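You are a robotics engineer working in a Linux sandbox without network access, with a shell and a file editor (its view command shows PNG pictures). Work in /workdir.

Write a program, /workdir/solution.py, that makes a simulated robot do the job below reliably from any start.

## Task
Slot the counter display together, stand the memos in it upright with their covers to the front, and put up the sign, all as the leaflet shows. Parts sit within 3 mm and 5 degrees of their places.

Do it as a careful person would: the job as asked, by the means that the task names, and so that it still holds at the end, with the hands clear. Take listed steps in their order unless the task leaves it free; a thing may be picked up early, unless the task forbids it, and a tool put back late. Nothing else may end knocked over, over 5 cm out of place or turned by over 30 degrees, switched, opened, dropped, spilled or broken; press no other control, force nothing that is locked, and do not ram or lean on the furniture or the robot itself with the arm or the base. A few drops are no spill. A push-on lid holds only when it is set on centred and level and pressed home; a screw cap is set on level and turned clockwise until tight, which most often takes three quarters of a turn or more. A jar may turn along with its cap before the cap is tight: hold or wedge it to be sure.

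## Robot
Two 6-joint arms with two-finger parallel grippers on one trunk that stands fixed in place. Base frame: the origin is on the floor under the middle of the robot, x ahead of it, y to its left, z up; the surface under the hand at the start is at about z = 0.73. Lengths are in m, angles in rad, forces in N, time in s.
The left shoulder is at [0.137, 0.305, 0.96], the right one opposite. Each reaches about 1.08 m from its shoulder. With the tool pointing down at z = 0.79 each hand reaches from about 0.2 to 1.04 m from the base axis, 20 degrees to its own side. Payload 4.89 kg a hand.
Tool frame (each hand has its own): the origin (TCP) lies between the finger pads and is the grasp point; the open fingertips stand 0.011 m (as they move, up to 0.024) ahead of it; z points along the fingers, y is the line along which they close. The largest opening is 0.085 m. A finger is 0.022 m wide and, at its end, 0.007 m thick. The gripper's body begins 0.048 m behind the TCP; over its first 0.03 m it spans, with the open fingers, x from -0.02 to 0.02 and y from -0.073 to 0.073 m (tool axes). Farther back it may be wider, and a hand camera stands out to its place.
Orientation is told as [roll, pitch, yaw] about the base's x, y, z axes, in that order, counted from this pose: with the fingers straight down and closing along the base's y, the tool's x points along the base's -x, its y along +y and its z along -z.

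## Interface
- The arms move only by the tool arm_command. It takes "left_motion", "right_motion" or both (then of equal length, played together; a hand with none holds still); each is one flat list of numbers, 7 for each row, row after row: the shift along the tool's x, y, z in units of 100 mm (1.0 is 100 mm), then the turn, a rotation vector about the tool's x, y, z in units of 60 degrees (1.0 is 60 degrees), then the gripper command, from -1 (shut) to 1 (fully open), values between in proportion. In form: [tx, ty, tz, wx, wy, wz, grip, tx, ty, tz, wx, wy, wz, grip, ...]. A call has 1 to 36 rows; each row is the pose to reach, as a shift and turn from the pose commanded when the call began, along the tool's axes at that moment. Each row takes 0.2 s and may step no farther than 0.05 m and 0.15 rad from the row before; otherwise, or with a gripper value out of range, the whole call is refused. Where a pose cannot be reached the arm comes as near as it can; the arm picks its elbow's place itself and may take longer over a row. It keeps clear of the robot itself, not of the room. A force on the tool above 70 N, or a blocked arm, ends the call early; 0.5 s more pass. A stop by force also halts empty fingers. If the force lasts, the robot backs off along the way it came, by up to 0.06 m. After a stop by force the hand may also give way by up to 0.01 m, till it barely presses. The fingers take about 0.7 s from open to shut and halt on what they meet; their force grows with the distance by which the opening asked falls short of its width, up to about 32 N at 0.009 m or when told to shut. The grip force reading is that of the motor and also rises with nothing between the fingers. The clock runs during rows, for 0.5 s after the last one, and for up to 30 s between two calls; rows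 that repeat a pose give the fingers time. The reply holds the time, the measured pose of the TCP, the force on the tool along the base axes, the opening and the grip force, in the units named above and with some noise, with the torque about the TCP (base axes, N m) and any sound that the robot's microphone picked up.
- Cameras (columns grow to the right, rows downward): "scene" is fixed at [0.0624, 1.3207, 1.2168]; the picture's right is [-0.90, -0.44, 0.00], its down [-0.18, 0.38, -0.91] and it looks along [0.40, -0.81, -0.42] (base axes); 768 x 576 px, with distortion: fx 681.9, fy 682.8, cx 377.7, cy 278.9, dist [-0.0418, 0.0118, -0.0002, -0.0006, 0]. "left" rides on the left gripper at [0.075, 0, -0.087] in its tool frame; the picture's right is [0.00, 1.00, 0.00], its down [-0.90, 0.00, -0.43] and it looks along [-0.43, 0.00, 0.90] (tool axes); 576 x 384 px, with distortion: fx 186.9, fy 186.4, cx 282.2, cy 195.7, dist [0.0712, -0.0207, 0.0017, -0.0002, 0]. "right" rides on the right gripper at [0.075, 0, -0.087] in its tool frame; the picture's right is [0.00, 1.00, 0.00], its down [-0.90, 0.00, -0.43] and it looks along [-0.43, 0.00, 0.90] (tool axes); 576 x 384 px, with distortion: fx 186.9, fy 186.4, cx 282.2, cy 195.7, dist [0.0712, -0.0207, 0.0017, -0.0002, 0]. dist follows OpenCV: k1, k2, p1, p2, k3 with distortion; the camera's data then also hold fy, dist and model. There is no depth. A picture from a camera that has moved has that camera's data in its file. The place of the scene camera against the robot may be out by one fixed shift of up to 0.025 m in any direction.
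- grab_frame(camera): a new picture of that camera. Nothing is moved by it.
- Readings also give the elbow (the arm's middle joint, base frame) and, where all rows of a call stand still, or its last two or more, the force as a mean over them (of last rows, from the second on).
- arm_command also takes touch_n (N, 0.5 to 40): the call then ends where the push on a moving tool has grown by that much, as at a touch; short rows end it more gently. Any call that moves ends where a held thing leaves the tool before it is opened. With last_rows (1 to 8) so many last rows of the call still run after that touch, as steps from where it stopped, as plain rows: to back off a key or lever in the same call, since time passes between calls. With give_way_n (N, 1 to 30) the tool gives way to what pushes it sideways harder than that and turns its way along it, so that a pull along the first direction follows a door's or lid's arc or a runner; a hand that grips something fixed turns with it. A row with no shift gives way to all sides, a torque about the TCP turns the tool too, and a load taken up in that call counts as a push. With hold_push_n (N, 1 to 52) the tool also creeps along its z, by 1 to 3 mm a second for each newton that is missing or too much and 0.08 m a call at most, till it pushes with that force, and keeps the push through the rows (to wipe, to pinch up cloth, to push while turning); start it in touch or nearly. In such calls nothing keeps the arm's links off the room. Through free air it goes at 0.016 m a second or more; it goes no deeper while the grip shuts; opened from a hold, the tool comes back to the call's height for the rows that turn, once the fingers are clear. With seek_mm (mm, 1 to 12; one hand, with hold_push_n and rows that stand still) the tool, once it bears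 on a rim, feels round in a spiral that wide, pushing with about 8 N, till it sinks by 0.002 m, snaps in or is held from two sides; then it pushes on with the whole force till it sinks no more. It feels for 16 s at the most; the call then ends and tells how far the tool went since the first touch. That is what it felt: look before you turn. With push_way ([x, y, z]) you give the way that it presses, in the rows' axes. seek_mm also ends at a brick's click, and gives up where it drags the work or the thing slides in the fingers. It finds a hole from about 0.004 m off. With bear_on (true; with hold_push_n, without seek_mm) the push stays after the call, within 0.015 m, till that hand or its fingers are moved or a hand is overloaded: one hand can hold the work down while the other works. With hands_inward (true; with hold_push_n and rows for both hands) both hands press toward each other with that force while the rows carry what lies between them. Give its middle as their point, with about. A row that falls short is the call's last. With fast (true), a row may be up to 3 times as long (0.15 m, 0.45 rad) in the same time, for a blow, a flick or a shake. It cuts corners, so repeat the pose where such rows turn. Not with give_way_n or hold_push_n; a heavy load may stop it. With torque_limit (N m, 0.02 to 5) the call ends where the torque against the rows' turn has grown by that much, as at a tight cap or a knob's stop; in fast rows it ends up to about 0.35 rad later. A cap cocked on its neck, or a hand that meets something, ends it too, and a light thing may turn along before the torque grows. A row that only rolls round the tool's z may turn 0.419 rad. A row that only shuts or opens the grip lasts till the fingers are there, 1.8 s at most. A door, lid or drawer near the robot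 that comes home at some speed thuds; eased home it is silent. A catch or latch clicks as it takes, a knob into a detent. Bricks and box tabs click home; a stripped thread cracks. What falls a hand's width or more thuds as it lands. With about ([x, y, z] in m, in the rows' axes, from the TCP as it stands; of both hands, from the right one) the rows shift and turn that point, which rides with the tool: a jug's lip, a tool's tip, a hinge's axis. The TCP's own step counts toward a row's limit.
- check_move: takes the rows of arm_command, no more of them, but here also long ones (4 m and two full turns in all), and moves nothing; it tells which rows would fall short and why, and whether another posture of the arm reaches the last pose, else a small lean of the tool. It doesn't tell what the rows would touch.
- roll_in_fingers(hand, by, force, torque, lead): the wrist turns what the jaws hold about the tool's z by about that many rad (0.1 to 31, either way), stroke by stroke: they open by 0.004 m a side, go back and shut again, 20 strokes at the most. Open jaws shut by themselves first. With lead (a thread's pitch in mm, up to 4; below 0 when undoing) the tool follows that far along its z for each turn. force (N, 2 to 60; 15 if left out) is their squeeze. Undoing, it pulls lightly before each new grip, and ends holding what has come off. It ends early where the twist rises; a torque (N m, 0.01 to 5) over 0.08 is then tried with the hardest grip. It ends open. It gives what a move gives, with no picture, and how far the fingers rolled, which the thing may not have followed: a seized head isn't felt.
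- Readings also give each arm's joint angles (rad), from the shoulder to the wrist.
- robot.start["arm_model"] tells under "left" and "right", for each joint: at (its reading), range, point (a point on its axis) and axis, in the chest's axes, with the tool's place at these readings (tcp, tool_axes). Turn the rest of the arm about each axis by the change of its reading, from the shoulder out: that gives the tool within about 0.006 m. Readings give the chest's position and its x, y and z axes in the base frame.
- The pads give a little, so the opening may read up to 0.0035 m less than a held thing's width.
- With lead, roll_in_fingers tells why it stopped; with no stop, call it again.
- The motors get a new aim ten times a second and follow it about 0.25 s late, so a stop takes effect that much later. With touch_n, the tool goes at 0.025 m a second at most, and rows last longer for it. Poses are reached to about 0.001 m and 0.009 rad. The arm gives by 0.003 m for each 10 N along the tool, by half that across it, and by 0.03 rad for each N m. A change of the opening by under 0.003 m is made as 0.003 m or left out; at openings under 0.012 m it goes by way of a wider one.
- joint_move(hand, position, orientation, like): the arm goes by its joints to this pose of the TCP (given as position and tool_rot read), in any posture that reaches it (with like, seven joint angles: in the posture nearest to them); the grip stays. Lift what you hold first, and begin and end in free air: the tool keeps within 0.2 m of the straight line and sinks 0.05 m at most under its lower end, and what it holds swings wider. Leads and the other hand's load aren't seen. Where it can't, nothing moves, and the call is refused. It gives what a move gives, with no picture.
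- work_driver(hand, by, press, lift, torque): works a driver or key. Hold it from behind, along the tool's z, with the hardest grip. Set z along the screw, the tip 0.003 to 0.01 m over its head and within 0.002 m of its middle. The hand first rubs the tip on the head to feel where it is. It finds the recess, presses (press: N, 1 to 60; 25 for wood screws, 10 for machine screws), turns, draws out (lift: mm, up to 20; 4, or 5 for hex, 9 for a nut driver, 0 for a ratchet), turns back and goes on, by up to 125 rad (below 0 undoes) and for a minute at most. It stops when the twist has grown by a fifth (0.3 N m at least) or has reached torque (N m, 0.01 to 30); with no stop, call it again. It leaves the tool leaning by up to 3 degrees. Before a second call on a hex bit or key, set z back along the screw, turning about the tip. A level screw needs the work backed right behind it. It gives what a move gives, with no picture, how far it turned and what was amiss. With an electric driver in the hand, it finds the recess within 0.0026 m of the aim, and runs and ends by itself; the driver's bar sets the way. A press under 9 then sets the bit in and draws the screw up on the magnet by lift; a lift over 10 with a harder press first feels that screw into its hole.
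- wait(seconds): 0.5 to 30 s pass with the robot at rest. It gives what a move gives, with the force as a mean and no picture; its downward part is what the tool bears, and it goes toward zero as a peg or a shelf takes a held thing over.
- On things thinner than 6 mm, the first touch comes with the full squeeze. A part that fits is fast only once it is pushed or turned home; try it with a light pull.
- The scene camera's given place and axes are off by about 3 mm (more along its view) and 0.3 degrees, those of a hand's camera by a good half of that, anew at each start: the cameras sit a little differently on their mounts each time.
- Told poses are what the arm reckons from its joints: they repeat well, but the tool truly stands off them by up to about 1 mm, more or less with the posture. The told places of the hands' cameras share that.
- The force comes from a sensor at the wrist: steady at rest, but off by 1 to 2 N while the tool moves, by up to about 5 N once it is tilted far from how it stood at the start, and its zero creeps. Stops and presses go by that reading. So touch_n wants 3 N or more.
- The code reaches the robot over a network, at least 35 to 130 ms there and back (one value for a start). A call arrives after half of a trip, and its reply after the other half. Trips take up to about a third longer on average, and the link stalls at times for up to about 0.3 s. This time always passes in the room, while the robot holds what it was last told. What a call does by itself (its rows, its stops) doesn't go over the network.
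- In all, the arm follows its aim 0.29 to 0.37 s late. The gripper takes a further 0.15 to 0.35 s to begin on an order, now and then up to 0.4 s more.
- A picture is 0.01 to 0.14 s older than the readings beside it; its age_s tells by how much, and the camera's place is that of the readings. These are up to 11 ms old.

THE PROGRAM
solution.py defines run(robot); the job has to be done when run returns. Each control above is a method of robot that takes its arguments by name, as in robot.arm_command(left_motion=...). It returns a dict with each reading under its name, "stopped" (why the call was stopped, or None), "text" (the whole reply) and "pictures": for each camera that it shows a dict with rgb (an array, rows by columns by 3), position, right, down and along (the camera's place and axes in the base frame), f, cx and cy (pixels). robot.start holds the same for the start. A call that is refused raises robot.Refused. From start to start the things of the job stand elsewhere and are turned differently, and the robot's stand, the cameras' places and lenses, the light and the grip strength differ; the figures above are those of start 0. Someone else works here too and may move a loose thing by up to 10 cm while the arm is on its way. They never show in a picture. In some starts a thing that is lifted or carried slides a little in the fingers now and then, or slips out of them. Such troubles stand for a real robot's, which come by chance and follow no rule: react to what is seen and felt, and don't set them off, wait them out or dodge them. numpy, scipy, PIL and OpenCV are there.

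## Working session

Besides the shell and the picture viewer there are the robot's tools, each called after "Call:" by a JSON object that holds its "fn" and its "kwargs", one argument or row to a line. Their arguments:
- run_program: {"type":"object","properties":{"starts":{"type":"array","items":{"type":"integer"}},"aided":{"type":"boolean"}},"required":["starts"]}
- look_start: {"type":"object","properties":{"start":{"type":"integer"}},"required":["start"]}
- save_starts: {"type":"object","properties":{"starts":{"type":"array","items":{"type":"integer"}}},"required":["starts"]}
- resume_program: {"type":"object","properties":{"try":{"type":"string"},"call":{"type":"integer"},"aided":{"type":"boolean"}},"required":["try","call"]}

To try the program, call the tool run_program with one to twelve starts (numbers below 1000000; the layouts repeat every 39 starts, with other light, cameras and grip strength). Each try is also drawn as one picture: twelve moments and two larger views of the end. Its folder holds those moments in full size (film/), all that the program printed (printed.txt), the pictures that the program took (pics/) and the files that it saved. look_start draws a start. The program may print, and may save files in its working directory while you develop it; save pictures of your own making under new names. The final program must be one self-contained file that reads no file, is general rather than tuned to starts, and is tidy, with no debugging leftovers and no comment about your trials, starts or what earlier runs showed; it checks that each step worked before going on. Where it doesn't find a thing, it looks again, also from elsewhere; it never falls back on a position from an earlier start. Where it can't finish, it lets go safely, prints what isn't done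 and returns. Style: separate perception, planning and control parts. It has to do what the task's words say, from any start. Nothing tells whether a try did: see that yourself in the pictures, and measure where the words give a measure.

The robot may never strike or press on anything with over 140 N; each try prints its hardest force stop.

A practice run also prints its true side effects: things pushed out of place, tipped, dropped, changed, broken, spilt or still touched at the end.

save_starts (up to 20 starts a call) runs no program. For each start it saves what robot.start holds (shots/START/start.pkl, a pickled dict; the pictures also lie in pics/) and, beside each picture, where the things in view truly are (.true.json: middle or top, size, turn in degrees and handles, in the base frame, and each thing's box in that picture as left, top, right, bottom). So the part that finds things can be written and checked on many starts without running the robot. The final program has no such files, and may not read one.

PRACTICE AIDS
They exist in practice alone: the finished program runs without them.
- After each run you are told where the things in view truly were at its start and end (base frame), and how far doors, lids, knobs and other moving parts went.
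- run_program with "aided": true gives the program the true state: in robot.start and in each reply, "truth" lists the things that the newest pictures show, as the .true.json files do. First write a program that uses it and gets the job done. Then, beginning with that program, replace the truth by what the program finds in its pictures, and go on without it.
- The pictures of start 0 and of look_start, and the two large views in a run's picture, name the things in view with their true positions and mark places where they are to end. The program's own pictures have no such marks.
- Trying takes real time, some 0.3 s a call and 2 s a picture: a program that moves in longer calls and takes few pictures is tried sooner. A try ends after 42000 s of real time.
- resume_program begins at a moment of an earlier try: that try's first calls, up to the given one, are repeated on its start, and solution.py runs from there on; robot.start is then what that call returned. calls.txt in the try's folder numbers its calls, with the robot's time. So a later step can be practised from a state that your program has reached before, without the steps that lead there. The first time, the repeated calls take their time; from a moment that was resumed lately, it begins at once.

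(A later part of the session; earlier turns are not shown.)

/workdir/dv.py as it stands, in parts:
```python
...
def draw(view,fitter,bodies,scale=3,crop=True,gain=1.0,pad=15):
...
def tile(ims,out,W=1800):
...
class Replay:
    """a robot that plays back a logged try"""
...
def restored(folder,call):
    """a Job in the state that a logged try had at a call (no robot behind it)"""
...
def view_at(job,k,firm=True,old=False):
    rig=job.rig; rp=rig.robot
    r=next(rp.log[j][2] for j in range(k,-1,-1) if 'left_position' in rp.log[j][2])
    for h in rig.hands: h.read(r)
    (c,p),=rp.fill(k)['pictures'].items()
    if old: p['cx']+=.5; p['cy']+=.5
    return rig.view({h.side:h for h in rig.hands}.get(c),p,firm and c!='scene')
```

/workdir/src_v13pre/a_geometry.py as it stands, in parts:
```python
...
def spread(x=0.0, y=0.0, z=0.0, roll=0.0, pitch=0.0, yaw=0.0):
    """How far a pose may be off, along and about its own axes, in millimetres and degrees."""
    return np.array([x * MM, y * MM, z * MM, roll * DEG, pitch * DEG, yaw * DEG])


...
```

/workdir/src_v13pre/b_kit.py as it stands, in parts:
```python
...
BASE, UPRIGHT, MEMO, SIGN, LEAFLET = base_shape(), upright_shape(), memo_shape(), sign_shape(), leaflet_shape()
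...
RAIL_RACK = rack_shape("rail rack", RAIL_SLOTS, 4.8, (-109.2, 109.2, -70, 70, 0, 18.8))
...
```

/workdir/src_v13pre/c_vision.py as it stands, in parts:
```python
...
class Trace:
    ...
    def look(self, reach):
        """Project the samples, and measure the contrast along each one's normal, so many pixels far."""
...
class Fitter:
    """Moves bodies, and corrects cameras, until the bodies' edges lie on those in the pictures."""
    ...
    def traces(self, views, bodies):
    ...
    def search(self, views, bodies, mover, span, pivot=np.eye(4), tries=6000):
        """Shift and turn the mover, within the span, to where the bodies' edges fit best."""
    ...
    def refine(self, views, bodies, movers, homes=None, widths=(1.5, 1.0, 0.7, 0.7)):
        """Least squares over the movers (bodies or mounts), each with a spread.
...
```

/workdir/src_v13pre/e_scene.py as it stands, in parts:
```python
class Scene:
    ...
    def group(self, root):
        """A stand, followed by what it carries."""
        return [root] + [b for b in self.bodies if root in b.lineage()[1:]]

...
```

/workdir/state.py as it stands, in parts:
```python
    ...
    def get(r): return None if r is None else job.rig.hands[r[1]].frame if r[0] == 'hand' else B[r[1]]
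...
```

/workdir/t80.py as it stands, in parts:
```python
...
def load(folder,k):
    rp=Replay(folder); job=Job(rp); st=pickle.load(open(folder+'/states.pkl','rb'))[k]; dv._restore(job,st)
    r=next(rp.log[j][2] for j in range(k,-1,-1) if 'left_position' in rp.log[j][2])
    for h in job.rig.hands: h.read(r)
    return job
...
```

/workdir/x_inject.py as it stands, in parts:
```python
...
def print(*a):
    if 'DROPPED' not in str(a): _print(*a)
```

View /workdir/runs/032_start407/film.png

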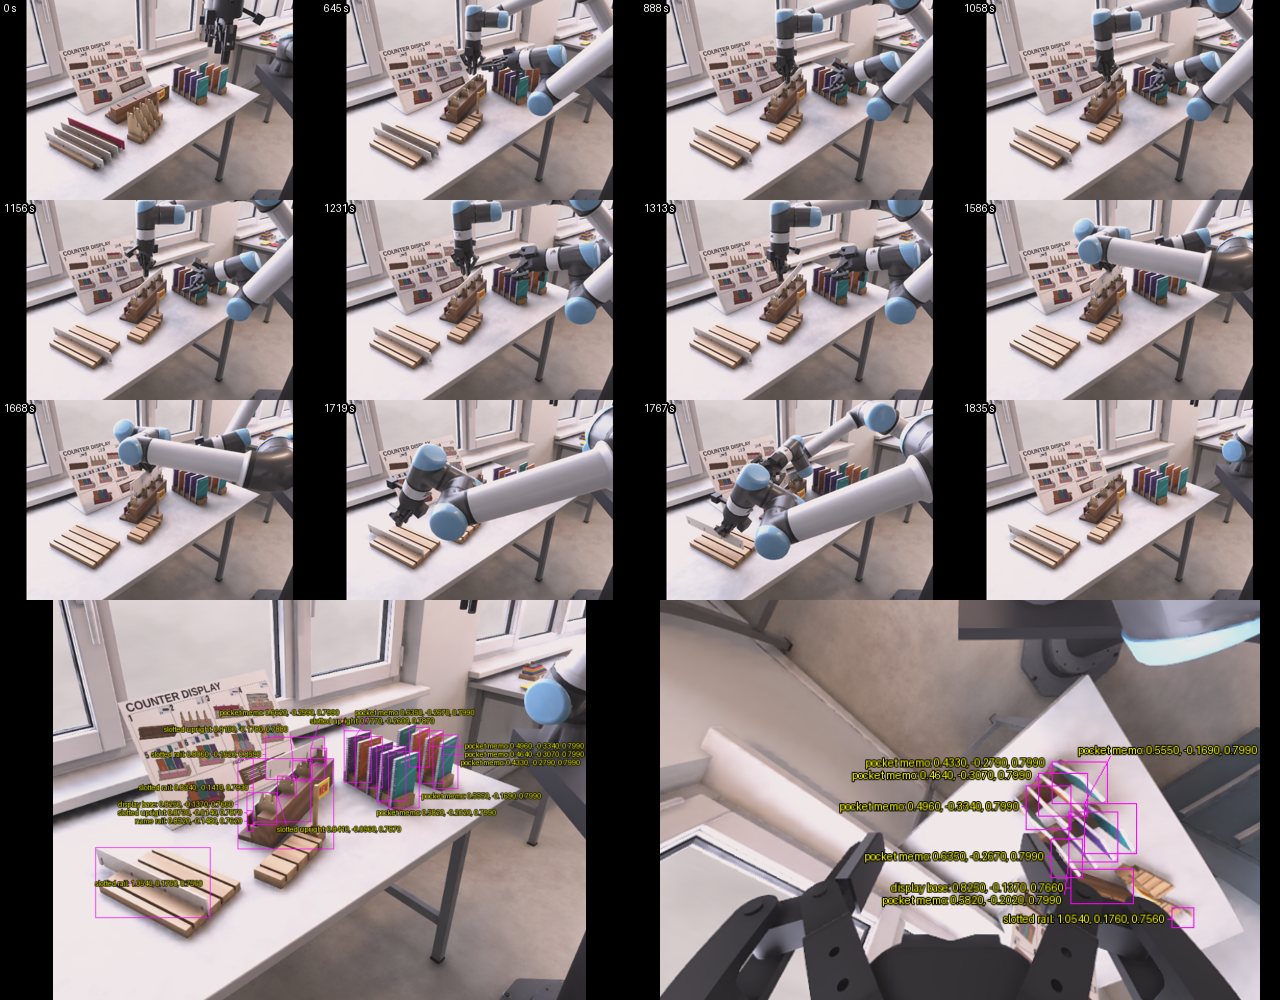

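```bash
cd /workdir && export OMP_NUM_THREADS=1; cat sh2.py; awk '/== rail 2/{exit} 1' runs/032_start407/notes.txt | grep "==\|sits\|pressed\|slid\|aimed\|shift\|TROUBLE\|base move" | cut -c1-150; grep -n "def upright_shape" -A22 src/b_kit.py; grep -n "def rail_shape" -A22 src/b_kit.py;  grep -n "def base_shape" -A32 src/b_kit.py
```

```text
"""sh2.py folder:call[s|h] ... : tile pictures of several tries"""
from dv import *
ims=[]; R={}
for a in sys.argv[1:]:
    f,a=a.split(':'); rp=R.setdefault(f,None) or Replay('runs/'+f); R[f]=rp
    k=int(a.rstrip('sh')); k=next(i for i in sorted(rp.index) if i>=k and (a[-1]!='s' or 'scene' in rp.index[i]) and (a[-1]!='h' or 'scene' not in rp.index[i]))
    im=cv2.imread(rp.index[k]); cv2.putText(im,f[4:]+' '+str(k),(5,20),0,.7,(0,0,255),2); ims.append(im)
tile(ims,'v/a.jpg',W=1740 if len(ims)>1 else 768)
[52] base move 104.32 21.55 [-37.71   4.01  20.93]
[52] shift right [  0.    25.8   72.66   0.   180.     0.  ] [-37.71   4.01   0.    -0.     0.    20.93]
[67] == upright 1 right [ 27.     0.   101.85   0.   180.     0.  ]
[88] aimed (0, 0) [ 0.61  0.19 -0.29  0.02  0.01  0.08]
[92] slid 45.00 [ 0.67  0.04 46.12  0.06 -1.83 -0.13] [-0.9 -0.5  2.4] 0.89
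[96] slid 22.00 [ 0.09 -0.11 22.06 -0.07 -0.37 -0.08] [-1.2  0.3  2.8] 1.78
[100] slid 11.00 [-0.72 -0.04 11.19 -0.07 -0.61 -0.1 ] [-0.4  0.1  2. ] 1.09
[104] slid -4.00 [-0.7  -0.19 -0.36  0.03  1.   -0.29] [-2.   1.1  7.1] 1.56
[109] sits upright 0.81 [-0.11 -0.14 -0.34] -0.09 [-0.03  0.56 -0.17]
[109] == upright 2 right [ 10.29  -0.   101.86 179.89  -0.     6.28]
[132] aimed (0, 0) [ 0.12  0.13  0.49  0.16 -0.39  0.16]
[136] slid 45.00 [-0.14 -0.03 47.28  0.22 -1.74  0.12] [-0.8  0.4  4.7] 0.35
[140] slid 22.00 [ 0.26  0.2  21.4   0.34 -0.78  0.  ] [-0.9  0.7  5.2] 0.64
[144] slid 11.00 [ 0.46 -0.13 11.19  0.02 -1.12  0.07] [-0.3  0.2  5.2] 0.77
[148] slid -4.00 [-0.22 -0.02 -0.38  0.28  0.03 -0.02] [-2.1 -0.5  9.9] 0.92
[153] sits upright 0.75 [-0.19 -0.18 -0.19] -0.12 [ 0.06  0.13 -0.07]
[153] == upright 3 right [ 10.58  -0.   101.89 179.56  -0.    12.56]
[174] aimed (0, 0) [-0.37 -0.1   0.05  0.24  0.26 -0.09]
[178] slid 45.00 [-0.17  0.26 46.41  0.06 -1.31 -0.3 ] [-0.7  1.6  3.4] 0.26
[182] slid 22.00 [ 0.2   0.19 21.48  0.1  -1.07 -0.19] [-0.2  1.   2.7] 0.46
[186] slid 11.00 [ 0.75 -0.26 10.86 -0.15 -1.36 -0.07] [-0.8  0.6  3.8] 0.74
[190] slid -4.00 [ 0.24 -0.39 -0.07 -0.08 -0.03  0.02] [-1.2  0.7  7.9] 0.15
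[195] sits upright 0.74 [ 0.26 -0.27 -0.03] 0.12 [-0.27 -0.17 -0.17]
[195] == upright 4 left [   9.42    0.    101.89 -179.56    0.     12.56]
[221] aimed (0, 0) [ 0.8  -0.32  0.13  0.13 -0.12 -0.18]
[225] slid 45.00 [ 0.23 -0.1  47.52  0.03 -1.55 -0.1 ] [-0.5 -0.4  4.3] 0.38
[229] slid 22.00 [ 0.62 -0.03 21.55  0.18 -1.07 -0.08] [-1.1 -0.4  4.7] 0.68
[233] slid 11.00 [ 0.08 -0.08 11.02  0.07 -1.14 -0.03] [ 0.9 -0.2  4.4] 0.35
[237] slid -4.00 [ 0.33 -0.18 -0.12  0.06 -0.06  0.19] [-1.7 -0.4  8.5] 0.55
[242] sits upright 0.76 [ 0.28 -0.36  0.11] 0.15 [-0.24 -0.04 -0.04]
[242] == name rail left [-14.19   0.    47.17   0.   156.     0.  ]
[279] aimed (0, 0) [-0.57 -0.09  0.79 -0.01  0.08 -0.18]
[283] slid 28.00 [-1.    0.35 28.58  0.1   0.85  0.01] [1.4 0.9 2.5] 2.15
[287] slid 14.00 [-0.32  0.09 18.25  0.02  3.34  0.2 ] [1.  3.3 3. ] 10.38
[292] sits name rail 0.70 [ 0.86  0.2  18.21] 26.74 [0.2  3.38 0.19]
[295] pressed right 14 at -99.00 felt 5.35 [-0.6 -1.1  3.6]
[299] sits name rail 0.71 [0.06 0.23 1.67] 3.69 [ 0.13  0.8  -0.05]
[302] pressed right 14 at -99.00 felt 1.04 [-0.5  0.4  2.2]
[306] sits name rail 0.72 [-0.12  0.23 -0.66] -0.45 [0.95 0.07 0.01]
[306] == rail 1 left [-25.68   0.    46.93 174.65  -0.    43.55]
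[344] aimed (0, 0) [ 0.52  0.2  -0.29 -0.11  0.   -0.2 ]
[348] slid 28.00 [ 0.74  0.15 28.96 -0.22  0.38 -0.16] [-0.7  0.1  0.9] 0.38
[352] slid 14.00 [-0.06  0.35 18.79 -0.23  2.3  -0.22] [-0.6 -0.7  1.8] 9.23
[357] sits rail 0.72 [ 0.74  0.3  18.49] 24.06 [-0.16  2.21 -0.12]
[360] pressed right 14 at -105.58 felt 1.90 [-0.2  0.3  1. ]
[364] sits rail 0.75 [ 0.01 -0.    0.72] 1.17 [-1.32  0.16 -0.04]
90:def upright_shape():
91-    """A stepped plate with a notch for each rail."""
92-    shape = Shape("upright", (-36.5, -26, -2, 2, 0, 28), (-36.5, -31, -2, 2, 0, 46), (-26, -7, -2, 2, 0, 58),
93-                  (-20, -12, -2, 2, 0, 70), (-7, 36.5, -2, 2, 0, 88), (2, 36.5, -2, 2, 0, 106))
94-    shape.mark("birch", (-20, 0, 15, 30), (0,), 40).mark("birch", (5, 20, 32), (0,), 84)
95-    shape.mark("birch", (-46, 46), (0,), 40, -0.5).mark("edge", (8, 20, 32), (0,), 106, 0.6)
96-    return shape.prism([
97-        (-35.5, 0), (35.5, 0), (36.5, 1), (36.5, 104.3), (35, 106), (32.3, 106), (30.8, 104.3), (30.8, 88),
98-        (26.2, 88), (26.2, 104.3), (24.7, 106), (13.3, 106), (11.8, 104.3), (11.8, 88), (7.2, 88), (7.2, 103),
99-        (5.5, 105.7), (-6, 80), (-7.2, 74), (-7.2, 58), (-11.8, 58), (-11.8, 73), (-13.5, 75.7), (-25, 50),
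100-        (-26.2, 44), (-26.2, 28), (-30.8, 28), (-30.8, 44.3), (-32.3, 46), (-35, 46), (-36.5, 44.3), (-36.5, 1),
101-    ], -2, 2, spacing=3)
102-
103-
104-def rail_shape(name, colour):
105-    """A strip with a notch for each upright."""
106-    outline = [(-144, 40), (-144, 1.5), (-142.5, 0)]
107-    for x in SLOTS_X:
108-        outline += [(x - 3.8, 0), (x - 2.3, 1.5), (x - 2.3, 20), (x + 2.3, 20), (x + 2.3, 1.5), (x + 3.8, 0)]
109-    shape = Shape(name, (-144, 144, -2, 2, 0, 40))
110-    shape.prism(outline + [(142.5, 0), (144, 1.5), (144, 40)], -2, 2, spacing=4.5)
111-    for sign in (-1, 1):
112-        shape.edge((sign * 144, -1, 40), (sign * 144, 1, 40), Z, sign * X, 0.7)
104:def rail_shape(name, colour):
105-    """A strip with a notch for each upright."""
106-    outline = [(-144, 40), (-144, 1.5), (-142.5, 0)]
107-    for x in SLOTS_X:
108-        outline += [(x - 3.8, 0), (x - 2.3, 1.5), (x - 2.3, 20), (x + 2.3, 20), (x + 2.3, 1.5), (x + 3.8, 0)]
109-    shape = Shape(name, (-144, 144, -2, 2, 0, 40))
110-    shape.prism(outline + [(142.5, 0), (144, 1.5), (144, 40)], -2, 2, spacing=4.5)
111-    for sign in (-1, 1):
112-        shape.edge((sign * 144, -1, 40), (sign * 144, 1, 40), Z, sign * X, 0.7)
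113-    along = range(-135, 136, 30)
114-    shape.mark("edge", along, (0,), 40).mark(colour, along, (0,), 24, 3.0 if colour == "crimson" else 0.3)
115-    return shape.mark("crimson", (-155, 155), (0,), 24, -0.5)
116-
117-
118-def memo_shape():
119-    shape = Shape("memo", (-40.5, 40.5, -4, 4, 0, 127))
120-    shape.block(-35.5, 40.5, -4, 4, 0, 127)
121-    shape.mark("cover", (-25, 0, 30), (0,), 84).mark("cover", (-50, 50), (0,), 106, -0.4)
122-    shape.mark("edge", (-30, -10, 10, 33), (0,), 127).mark("plain", (-25, 0, 30), (0,), 127, 0.4)
123-    return shape.edge((40.5, -2.5, 127), (40.5, 2.5, 127), Z, X, 1)
124-
125-
126-def sign_shape():
65:def base_shape():
66-    """Three steps, with four slots for the uprights and a hole for the sign."""
67-    end, side, low, high, slot, wall, hole = 164, 44.3, -11.7, 7.3, 2.3, 36.8, 4.3
68-    shape = Shape("base", (-end, end, -side, side, 0, 12), (-end, end, low, side, 0, 42),
69-                  (-end, end, high, side, 0, 72))
70-    shape.prism([(-side, 0), (side, 0), (side, 72), (high, 72), (high, 42), (low, 42), (low, 12), (-side, 12)],
71-                -end, end, axis=0, spacing=6)
72-    stairs = [(-wall, 12), (low, 12), (low, 42), (high, 42), (high, 72), (wall, 72)]
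73-    for x in SLOTS_X:
74-        for (a, b), face in zip(zip(stairs, stairs[1:]), itertools.cycle((Z, -Y))):
75-            for sign in (-1, 1):
76-                shape.edge((x + sign * slot, *a), (x + sign * slot, *b), face, face, 2.5)
77-        for y, z in (stairs[0], stairs[-1]):
78-            shape.edge((x - 1, y, z), (x + 1, y, z), Z, Z, 1)
79-    x, y = SIGN_XYZ[:2]
80-    for sign in (-1, 1):
81-        shape.edge((x + sign * hole, y - 3, 42), (x + sign * hole, y + 3, 42), Z, Z, 1.5)
82-        shape.edge((x - 3, y + sign * hole, 42), (x + 3, y + sign * hole, 42), Z, Z, 1.5)
83-    along = range(-156, 157, 24)
84-    shape.mark("walnut", along, (14, 37), 72).mark("walnut", along, (-37, 0, 37), 12)
85-    shape.mark("walnut", along, (52,), 72, -0.4).mark("walnut", along, (-52,), 12, -0.4)
86-    shape.mark("walnut", (-172, 172), (14, 37), 72, -0.3).mark("walnut", (-172, 172), (-37, -14), 12, -0.3)
87-    return shape.mark("edge", along, (side,), 72, 0.6).mark("edge", along, (-side,), 12, 0.4)
88-
89-
90-def upright_shape():
91-    """A stepped plate with a notch for each rail."""
92-    shape = Shape("upright", (-36.5, -26, -2, 2, 0, 28), (-36.5, -31, -2, 2, 0, 46), (-26, -7, -2, 2, 0, 58),
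93-                  (-20, -12, -2, 2, 0, 70), (-7, 36.5, -2, 2, 0, 88), (2, 36.5, -2, 2, 0, 106))
94-    shape.mark("birch", (-20, 0, 15, 30), (0,), 40).mark("birch", (5, 20, 32), (0,), 84)
95-    shape.mark("birch", (-46, 46), (0,), 40, -0.5).mark("edge", (8, 20, 32), (0,), 106, 0.6)
96-    return shape.prism([
97-        (-35.5, 0), (35.5, 0), (36.5, 1), (36.5, 104.3), (35, 106), (32.3, 106), (30.8, 104.3), (30.8, 88),
```

```bash
cd /workdir && export OMP_NUM_THREADS=1; cat > t87.py <<'EOF'
from dv import *
import sys
f=sys.argv[1]; rp=Replay('runs/'+f); ims=[]
for k in map(int,sys.argv[3:]):
    im=cv2.imread(rp.index[k]); s=float(sys.argv[2]); im=cv2.resize(im,None,fx=s,fy=s,interpolation=cv2.INTER_CUBIC); cv2.putText(im,str(k),(5,20),0,.7,(0,0,255),2); ims.append(im)
tile(ims,'v/a.jpg',W=1740)
EOF
python3 t87.py 032_start407 1.5 409 410 525 526
```

```text
(no output)
```

View /workdir/v/a.jpg

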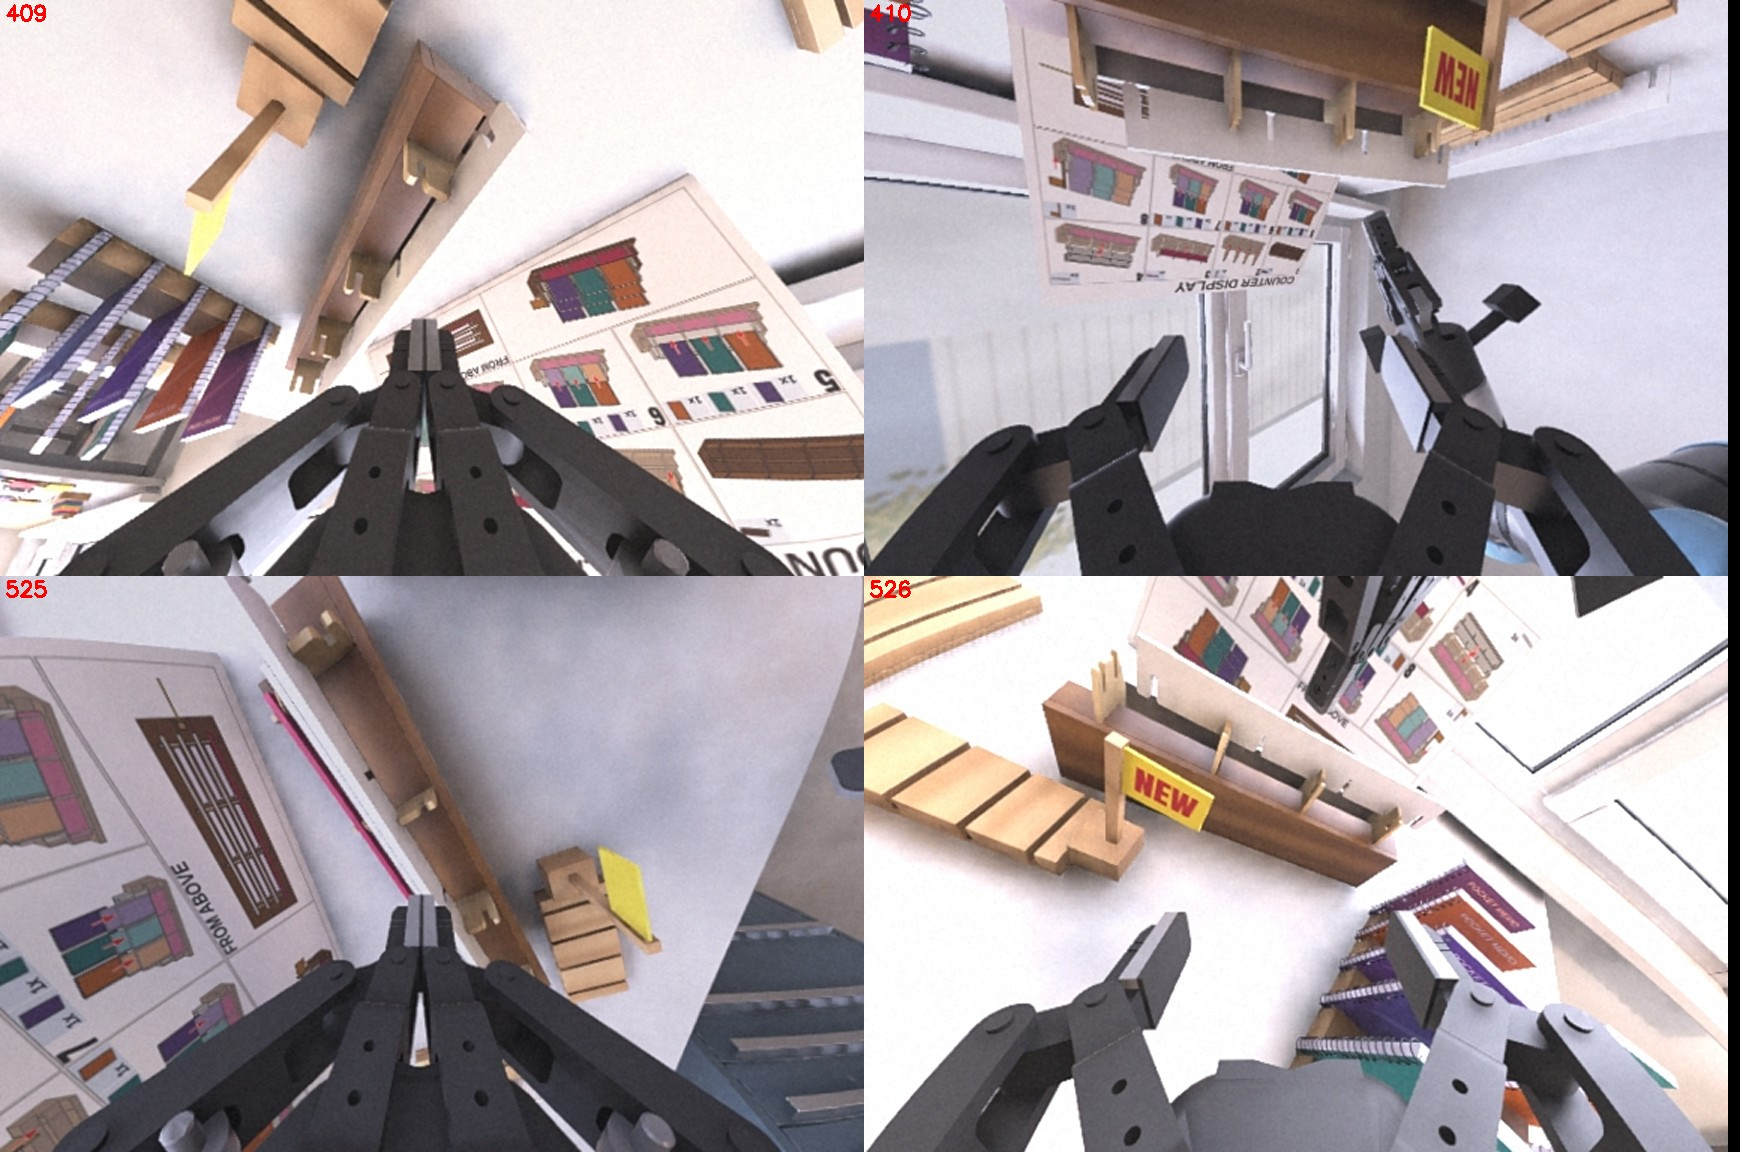

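```bash
cd /workdir && export OMP_NUM_THREADS=1; cat > t88.py <<'EOF'
from dv import *
import dv,sys
dv.note=lambda *a: None
f=sys.argv[1]; job=restored(f,int(sys.argv[2])); S=job.scene; base=S.stands[BASE]; ims=[]
for k in map(int,sys.argv[4:]):
    v=view_at(job,k,False); G=S.group(base)
    S.fitter.search([v],G[:5],v.mount,spread(3,3,3),tries=500); S.fitter.refine([v],G[:5],{v.mount:spread(3,3,3,.3,.3,.3)})
    ims+=[draw(v,S.fitter,G[1:],int(sys.argv[3]),pad=8)]
    f2=Fitter(S.bodies); sc=int(sys.argv[3]); px=np.concatenate([(t.look(2),t.pixels)[1] for t in S.fitter.traces([v],G[1:])]); a=np.maximum(px.min(0)-8,0).astype(int); b=(px.max(0)+8).astype(int)
    ims+=[cv2.resize(v.rgb[a[1]:b[1],a[0]:b[0],::-1],None,fx=sc,fy=sc,interpolation=cv2.INTER_CUBIC)]
tile(ims,'v/a.jpg',W=1800)
EOF
python3 t88.py 032_start407 474 5 472 471
```

```text
Traceback (most recent call last):
  File "/workdir/t88.py", line 6, in <module>
    v=view_at(job,k,False); G=S.group(base)
  File "/workdir/dv.py", line 111, in view_at
    (c,p),=rp.fill(k)['pictures'].items()
    ^^^^^^
ValueError: not enough values to unpack (expected 1, got 0)
```

View /workdir/v/a.jpg

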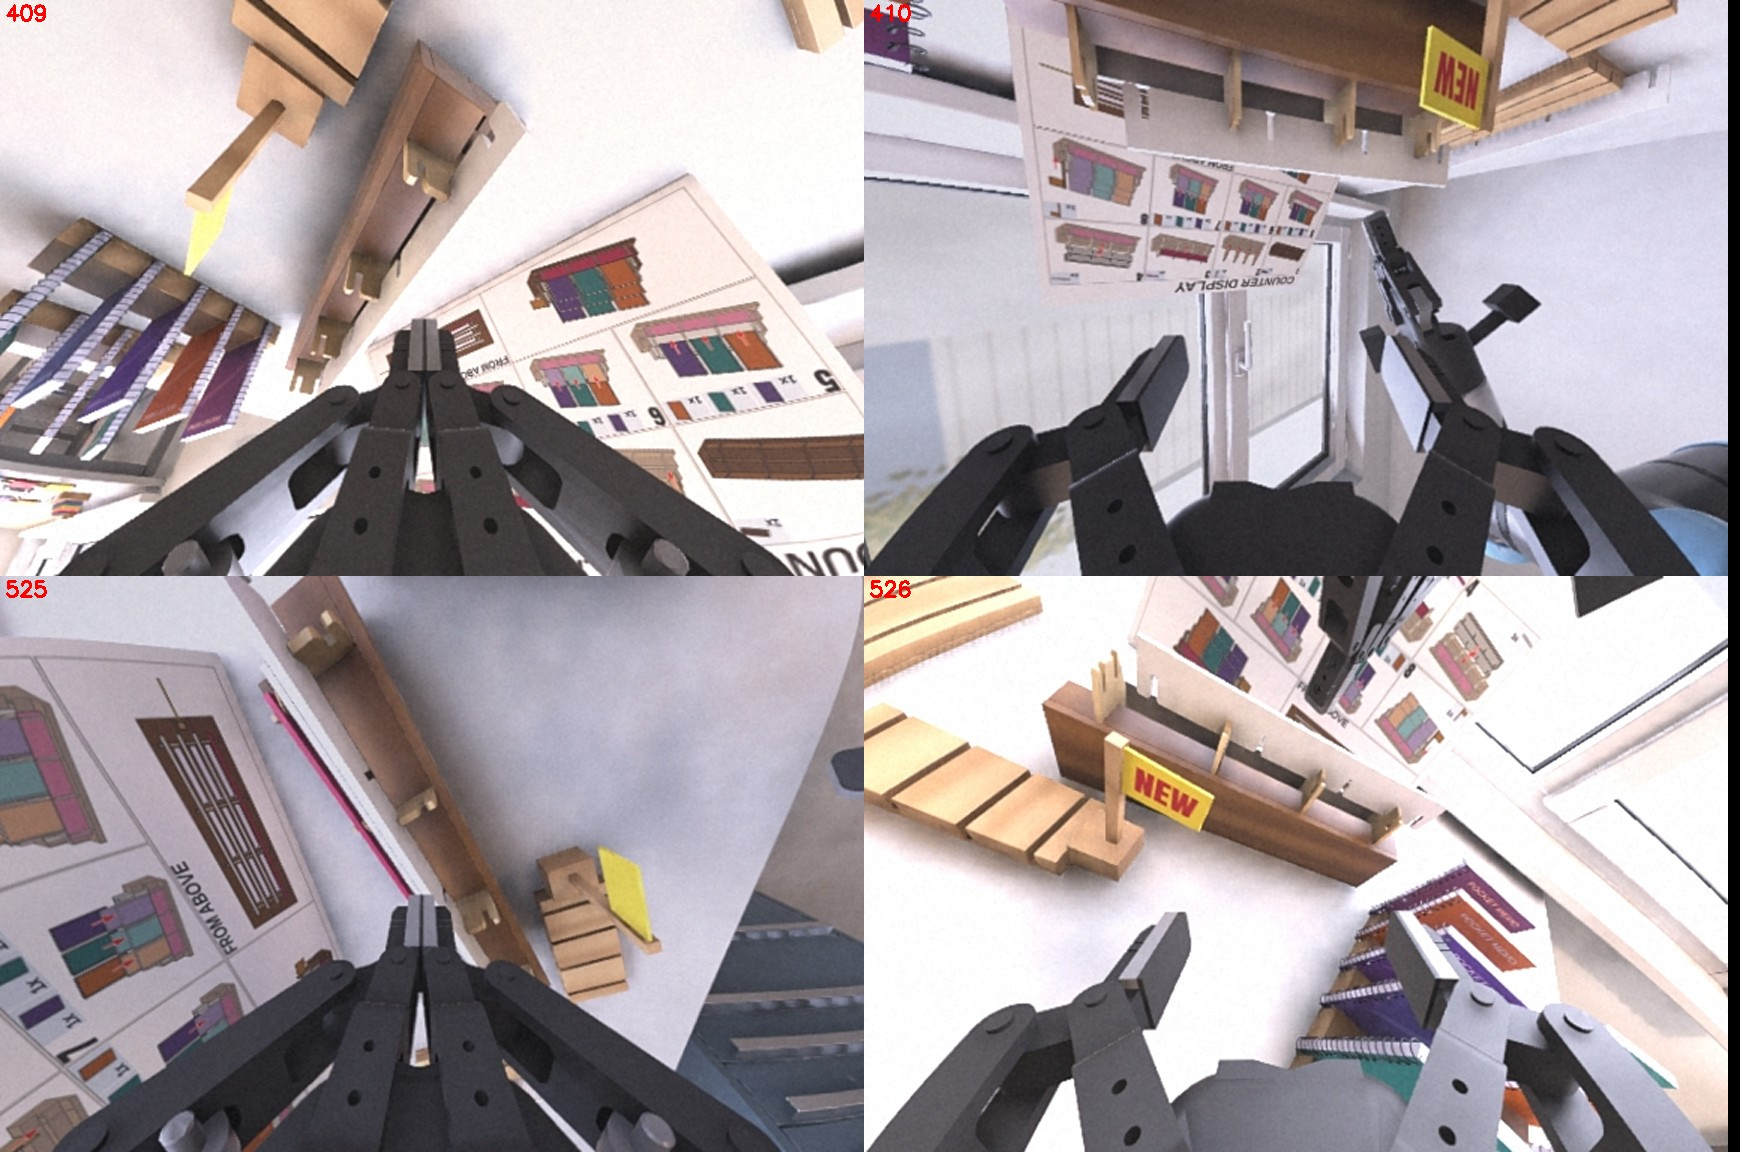

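```bash
cd /workdir && export OMP_NUM_THREADS=1; python3 t88.py 032_start407 474 4 473 472
```

```text
(no output)
```

View /workdir/v/a.jpg

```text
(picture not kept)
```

```bash
cd /workdir && export OMP_NUM_THREADS=1; grep "rail rack\|found\|== .*rail\|lean\|TROUBLE" runs/032_start407/notes.txt | grep -v "^\[1[0-9][0-9]\]" | cut -c1-210 | head -50; awk '/== rail 2/{p=1} p' runs/032_start407/notes.txt | grep "locate" | head -6 | cut -c1-200; cat > t89.py <<'EOF'
from dv import *
import dv,sys
dv.note=lambda *a: None
f=sys.argv[1]; job=restored(f,int(sys.argv[2])); S=job.scene; base=S.stands[RAIL_RACK]; ims=[]
for k in map(int,sys.argv[4:]):
    v=view_at(job,k,False); G=S.group(base)
    ims+=[draw(v,S.fitter,G,int(sys.argv[3]),pad=25)]
tile(ims,'v/a.jpg',W=1800)
EOF
python3 t89.py 032_start407 364 2 367 368 370 377
```

```text
[19] place rail rack 0.60/0.52(1016,176,-27) 0.31/0.43(969,80,153) 0.45/0.42(974,197,-27) 0.40/0.42(938,216,-27) 0.48/0.39(1054,155,-26) 0.48/0.37(1005,183,-24)
[49] track rail rack 0.69 793 [-0.58 -0.65  0.33] | 0.65 954 [-0.   0.3  0.5] | 0.60 979 [-0.  -0.  -0.2]
[50] found ra [1018.  177.  -27.] 0.65 lo [ 608. -234. -141.] 0.70 sh [ 480. -320. -131.] 0.66 up [804.  76. -28.] 0.67 ba [ 851. -113.   48.] 0.78 le [ 945. -180. -130.] 0.50
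[72] lean [ 0.01 -0.    0.01  1.03  0.01 -0.13]
[202] lean [-0.1   0.02  0.    1.48  0.    0.35]
[242] == name rail left [-14.19   0.    47.17   0.   156.     0.  ]
[246] track rail rack 0.60 241 [-0.2  -0.51 -0.1 ] | 0.55 624 [-0.   0.1 -0.1]
[248] track rail rack 0.50 236 [-0.64 -0.51 -0.21] | 0.56 515 [ 0.   0.2 -0.2]
[248] lean [-0.01  0.04  0.   -1.23  0.    0.34]
[253] track rail rack 0.52 85 [ 0.23 -0.75  0.23] | 0.58 396 [-0.   0.3 -0.2]
[306] == rail 1 left [-25.68   0.    46.93 174.65  -0.    43.55]
[311] track rail rack 0.65 125 [1.34 0.64 0.11] | 0.64 459 [-0.1  0.   0.4]
[313] track rail rack 0.61 112 [ 0.65 -0.28  0.01] | 0.57 438 [0. 0. 0.]
[313] lean [-0.03  0.2  -0.    0.35 -0.   -0.04]
[319] track rail rack 0.62 117 [-0.1  -0.77  0.11] | 0.56 343 [-0.  -0.  -0.1]
[364] == rail 2 left [ -5.04   0.    46.01   0.   140.    -0.  ]
[368] track rail rack 0.51 218 [12.29  0.67 -0.15] | 0.36 492 [ 0.  -0.1  0. ]
[370] track rail rack 0.47 235 [16.71 -0.32 -0.01] | 0.33 470 [-0.   0.2 -0.2]
[370] lean [ 0.8   0.04 -0.03 -6.67 -0.01  0.11]
[377] track rail rack 0.48 199 [0.13 0.23 0.04] | 0.36 325 [-0.   0.2 -0.1]
[474] TROUBLE rail 2 the part does not sit in its place
[476] == rail 2 right [  0.     0.    47.85   0.   180.     0.  ]
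[483] lean [-0.   -0.24  0.03  0.22 -0.    0.03]
[590] TROUBLE rail 2 the part does not sit in its place
[592] == rail 2 right [  0.     0.    47.85 180.    -0.     0.  ]
[598] lean [ 0.    0.23  0.02 -0.3   0.01 -0.02]
[702] TROUBLE rail 2 the part does not sit in its place
[704] == rail 2 right [  0.     0.    47.85   0.   180.     0.  ]
[710] lean [-0.    0.    0.01 -0.03 -0.    0.  ]
[799] TROUBLE rail 2 the part is not to be seen in its place
[823] track rail rack 0.64 756 [-3.01 -0.46  0.1 ] | 0.50 530 [ 0.7  0.9 -0.1] | 0.52 514 [-0.7 -0.9 -1.1] | 0.80 81 [ 0.3 -1.   0.1]
[835] TROUBLE rail 2 the part is not to be found
[858] track rail rack 0.64 777 [-1.79 -0.12 -0.02] | 0.50 532 [ 0.1  0.6 -0. ] | 0.54 515 [-0.3 -0.3 -1.2] | 0.81 94 [ 0.3 -1.1  0. ]
[870] == rail 2 left [ -5.45   0.    45.64 166.89  -0.    67.43]
[873] track rail rack 0.48 149 [ 5.56  0.27 -0.1 ] | 0.38 273 [ 0.  -0.  -0.1]
[875] track rail rack 0.50 148 [-3.57 -0.28  0.09] | 0.40 260 [-0.   0.   0.1]
[875] lean [ 0.02  0.37  0.01 -6.48 -0.    0.14]
[881] track rail rack 0.50 156 [ 0.01 -0.66 -0.11] | 0.50 156 [0.  0.  0.1]
[887] TROUBLE rail 2 the part met something over its seat
[895] TROUBLE rail 2 the part met something over its seat
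[903] TROUBLE rail 2 the part met something over its seat
[911] TROUBLE rail 2 the arm was stopped on its way
[920] TROUBLE rail 2 the part met something over its seat
[928] TROUBLE rail 2 the part met something over its seat
[935] track rail rack 0.61 641 [2.52 0.6  0.09] | 0.45 131 [-0.5  0.   0. ] | 0.63 356 [-0.9  2.  -2.8] | 0.71 154 [ 0.6 -0.6 -0.3]
[939] track rail rack 0.61 528 [-0.24 -0.32 -0.02] | 0.44 129 [-0.5 -0.   0.1] | 0.63 253 [ 0.   2.2 -2.7] | 0.72 146 [ 0.3 -0.9 -0.3]
[946] track rail rack 0.61 459 [ 2.39 -0.03 -0.1 ] | 0.44 126 [-0.5  0.   0.1] | 0.66 216 [-0.6  2.1 -2.9] | 0.71 117 [ 0.5 -0.6 -0.1]
[948] == rail 2 left [-70.16   0.    46.65 173.03  -0.    49.61]
[952] track rail rack 0.57 249 [-1.29 -0.79  0.  ] | 0.59 387 [-0. -0. -0.]
[954] track rail rack 0.58 247 [-0.61  0.12  0.04] | 0.59 367 [ 0.  -0.  -0.3]
[382] locate rail 0.48 0.43 [-0.32  0.29  0.34 -0.27  0.38 -0.01] 0.87/47 0.40/227 0.48/97
[382] locate rail 0.49 0.46 0.15 0.14 0.14 0.13 0.17 0.14 0.15 0.15 0.12 0.32 0.19 0.15 0.45 0.42 0.09 0.35 0.08 0.41 0.22 0.32 0.12 0.17 0.19 0.15 0.16 0.15 0.19 0.16 [-0.01  0.04  0.13 -0.06  0.16  
[386] locate rail 0.50 0.48 [-0.11 -0.09 -0.11  0.08 -0.04  0.04] 0.88/46 0.47/224 0.39/83
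[386] locate rail 0.50 0.45 0.18 0.12 0.15 0.13 0.17 0.15 0.15 0.15 0.16 0.21 0.15 0.15 0.46 0.41 0.13 0.34 0.15 0.41 0.18 0.27 0.19 0.20 0.21 0.21 0.18 0.20 0.16 0.08 [-0.2  -0.02 -0.   -0.02  0.   -
[393] locate rail 0.56 0.51 [-1.01 -0.01  0.31  0.03  0.48  0.16] 0.88/44 0.52/199 0.45/66
[393] locate rail 0.56 0.51 0.17 0.17 0.16 0.15 0.16 0.16 0.15 0.16 0.14 0.40 0.14 0.45 0.52 0.47 0.06 0.42 0.12 0.47 0.18 0.33 0.18 0.16 0.17 0.17 0.16 0.10 0.15 0.13 [-0.51 -0.04  0.06 -0.07  0.1   
```

```bash
cd /workdir && export OMP_NUM_THREADS=1; python3 - <<'EOF'
import pickle
L=pickle.load(open('runs/032_start407/log.pkl','rb'))
print([(k,L[k][1].get('camera',L[k][0][:3])) for k in range(364,383)])
EOF
python3 t89.py 032_start407 364 3 367 370
```

```text
[(364, 'scene'), (365, 'arm'), (366, 'arm'), (367, 'left'), (368, 'scene'), (369, 'arm'), (370, 'left'), (371, 'arm'), (372, 'arm'), (373, 'arm'), (374, 'arm'), (375, 'arm'), (376, 'arm'), (377, 'left'), (378, 'arm'), (379, 'arm'), (380, 'left'), (381, 'right'), (382, 'scene')]
```

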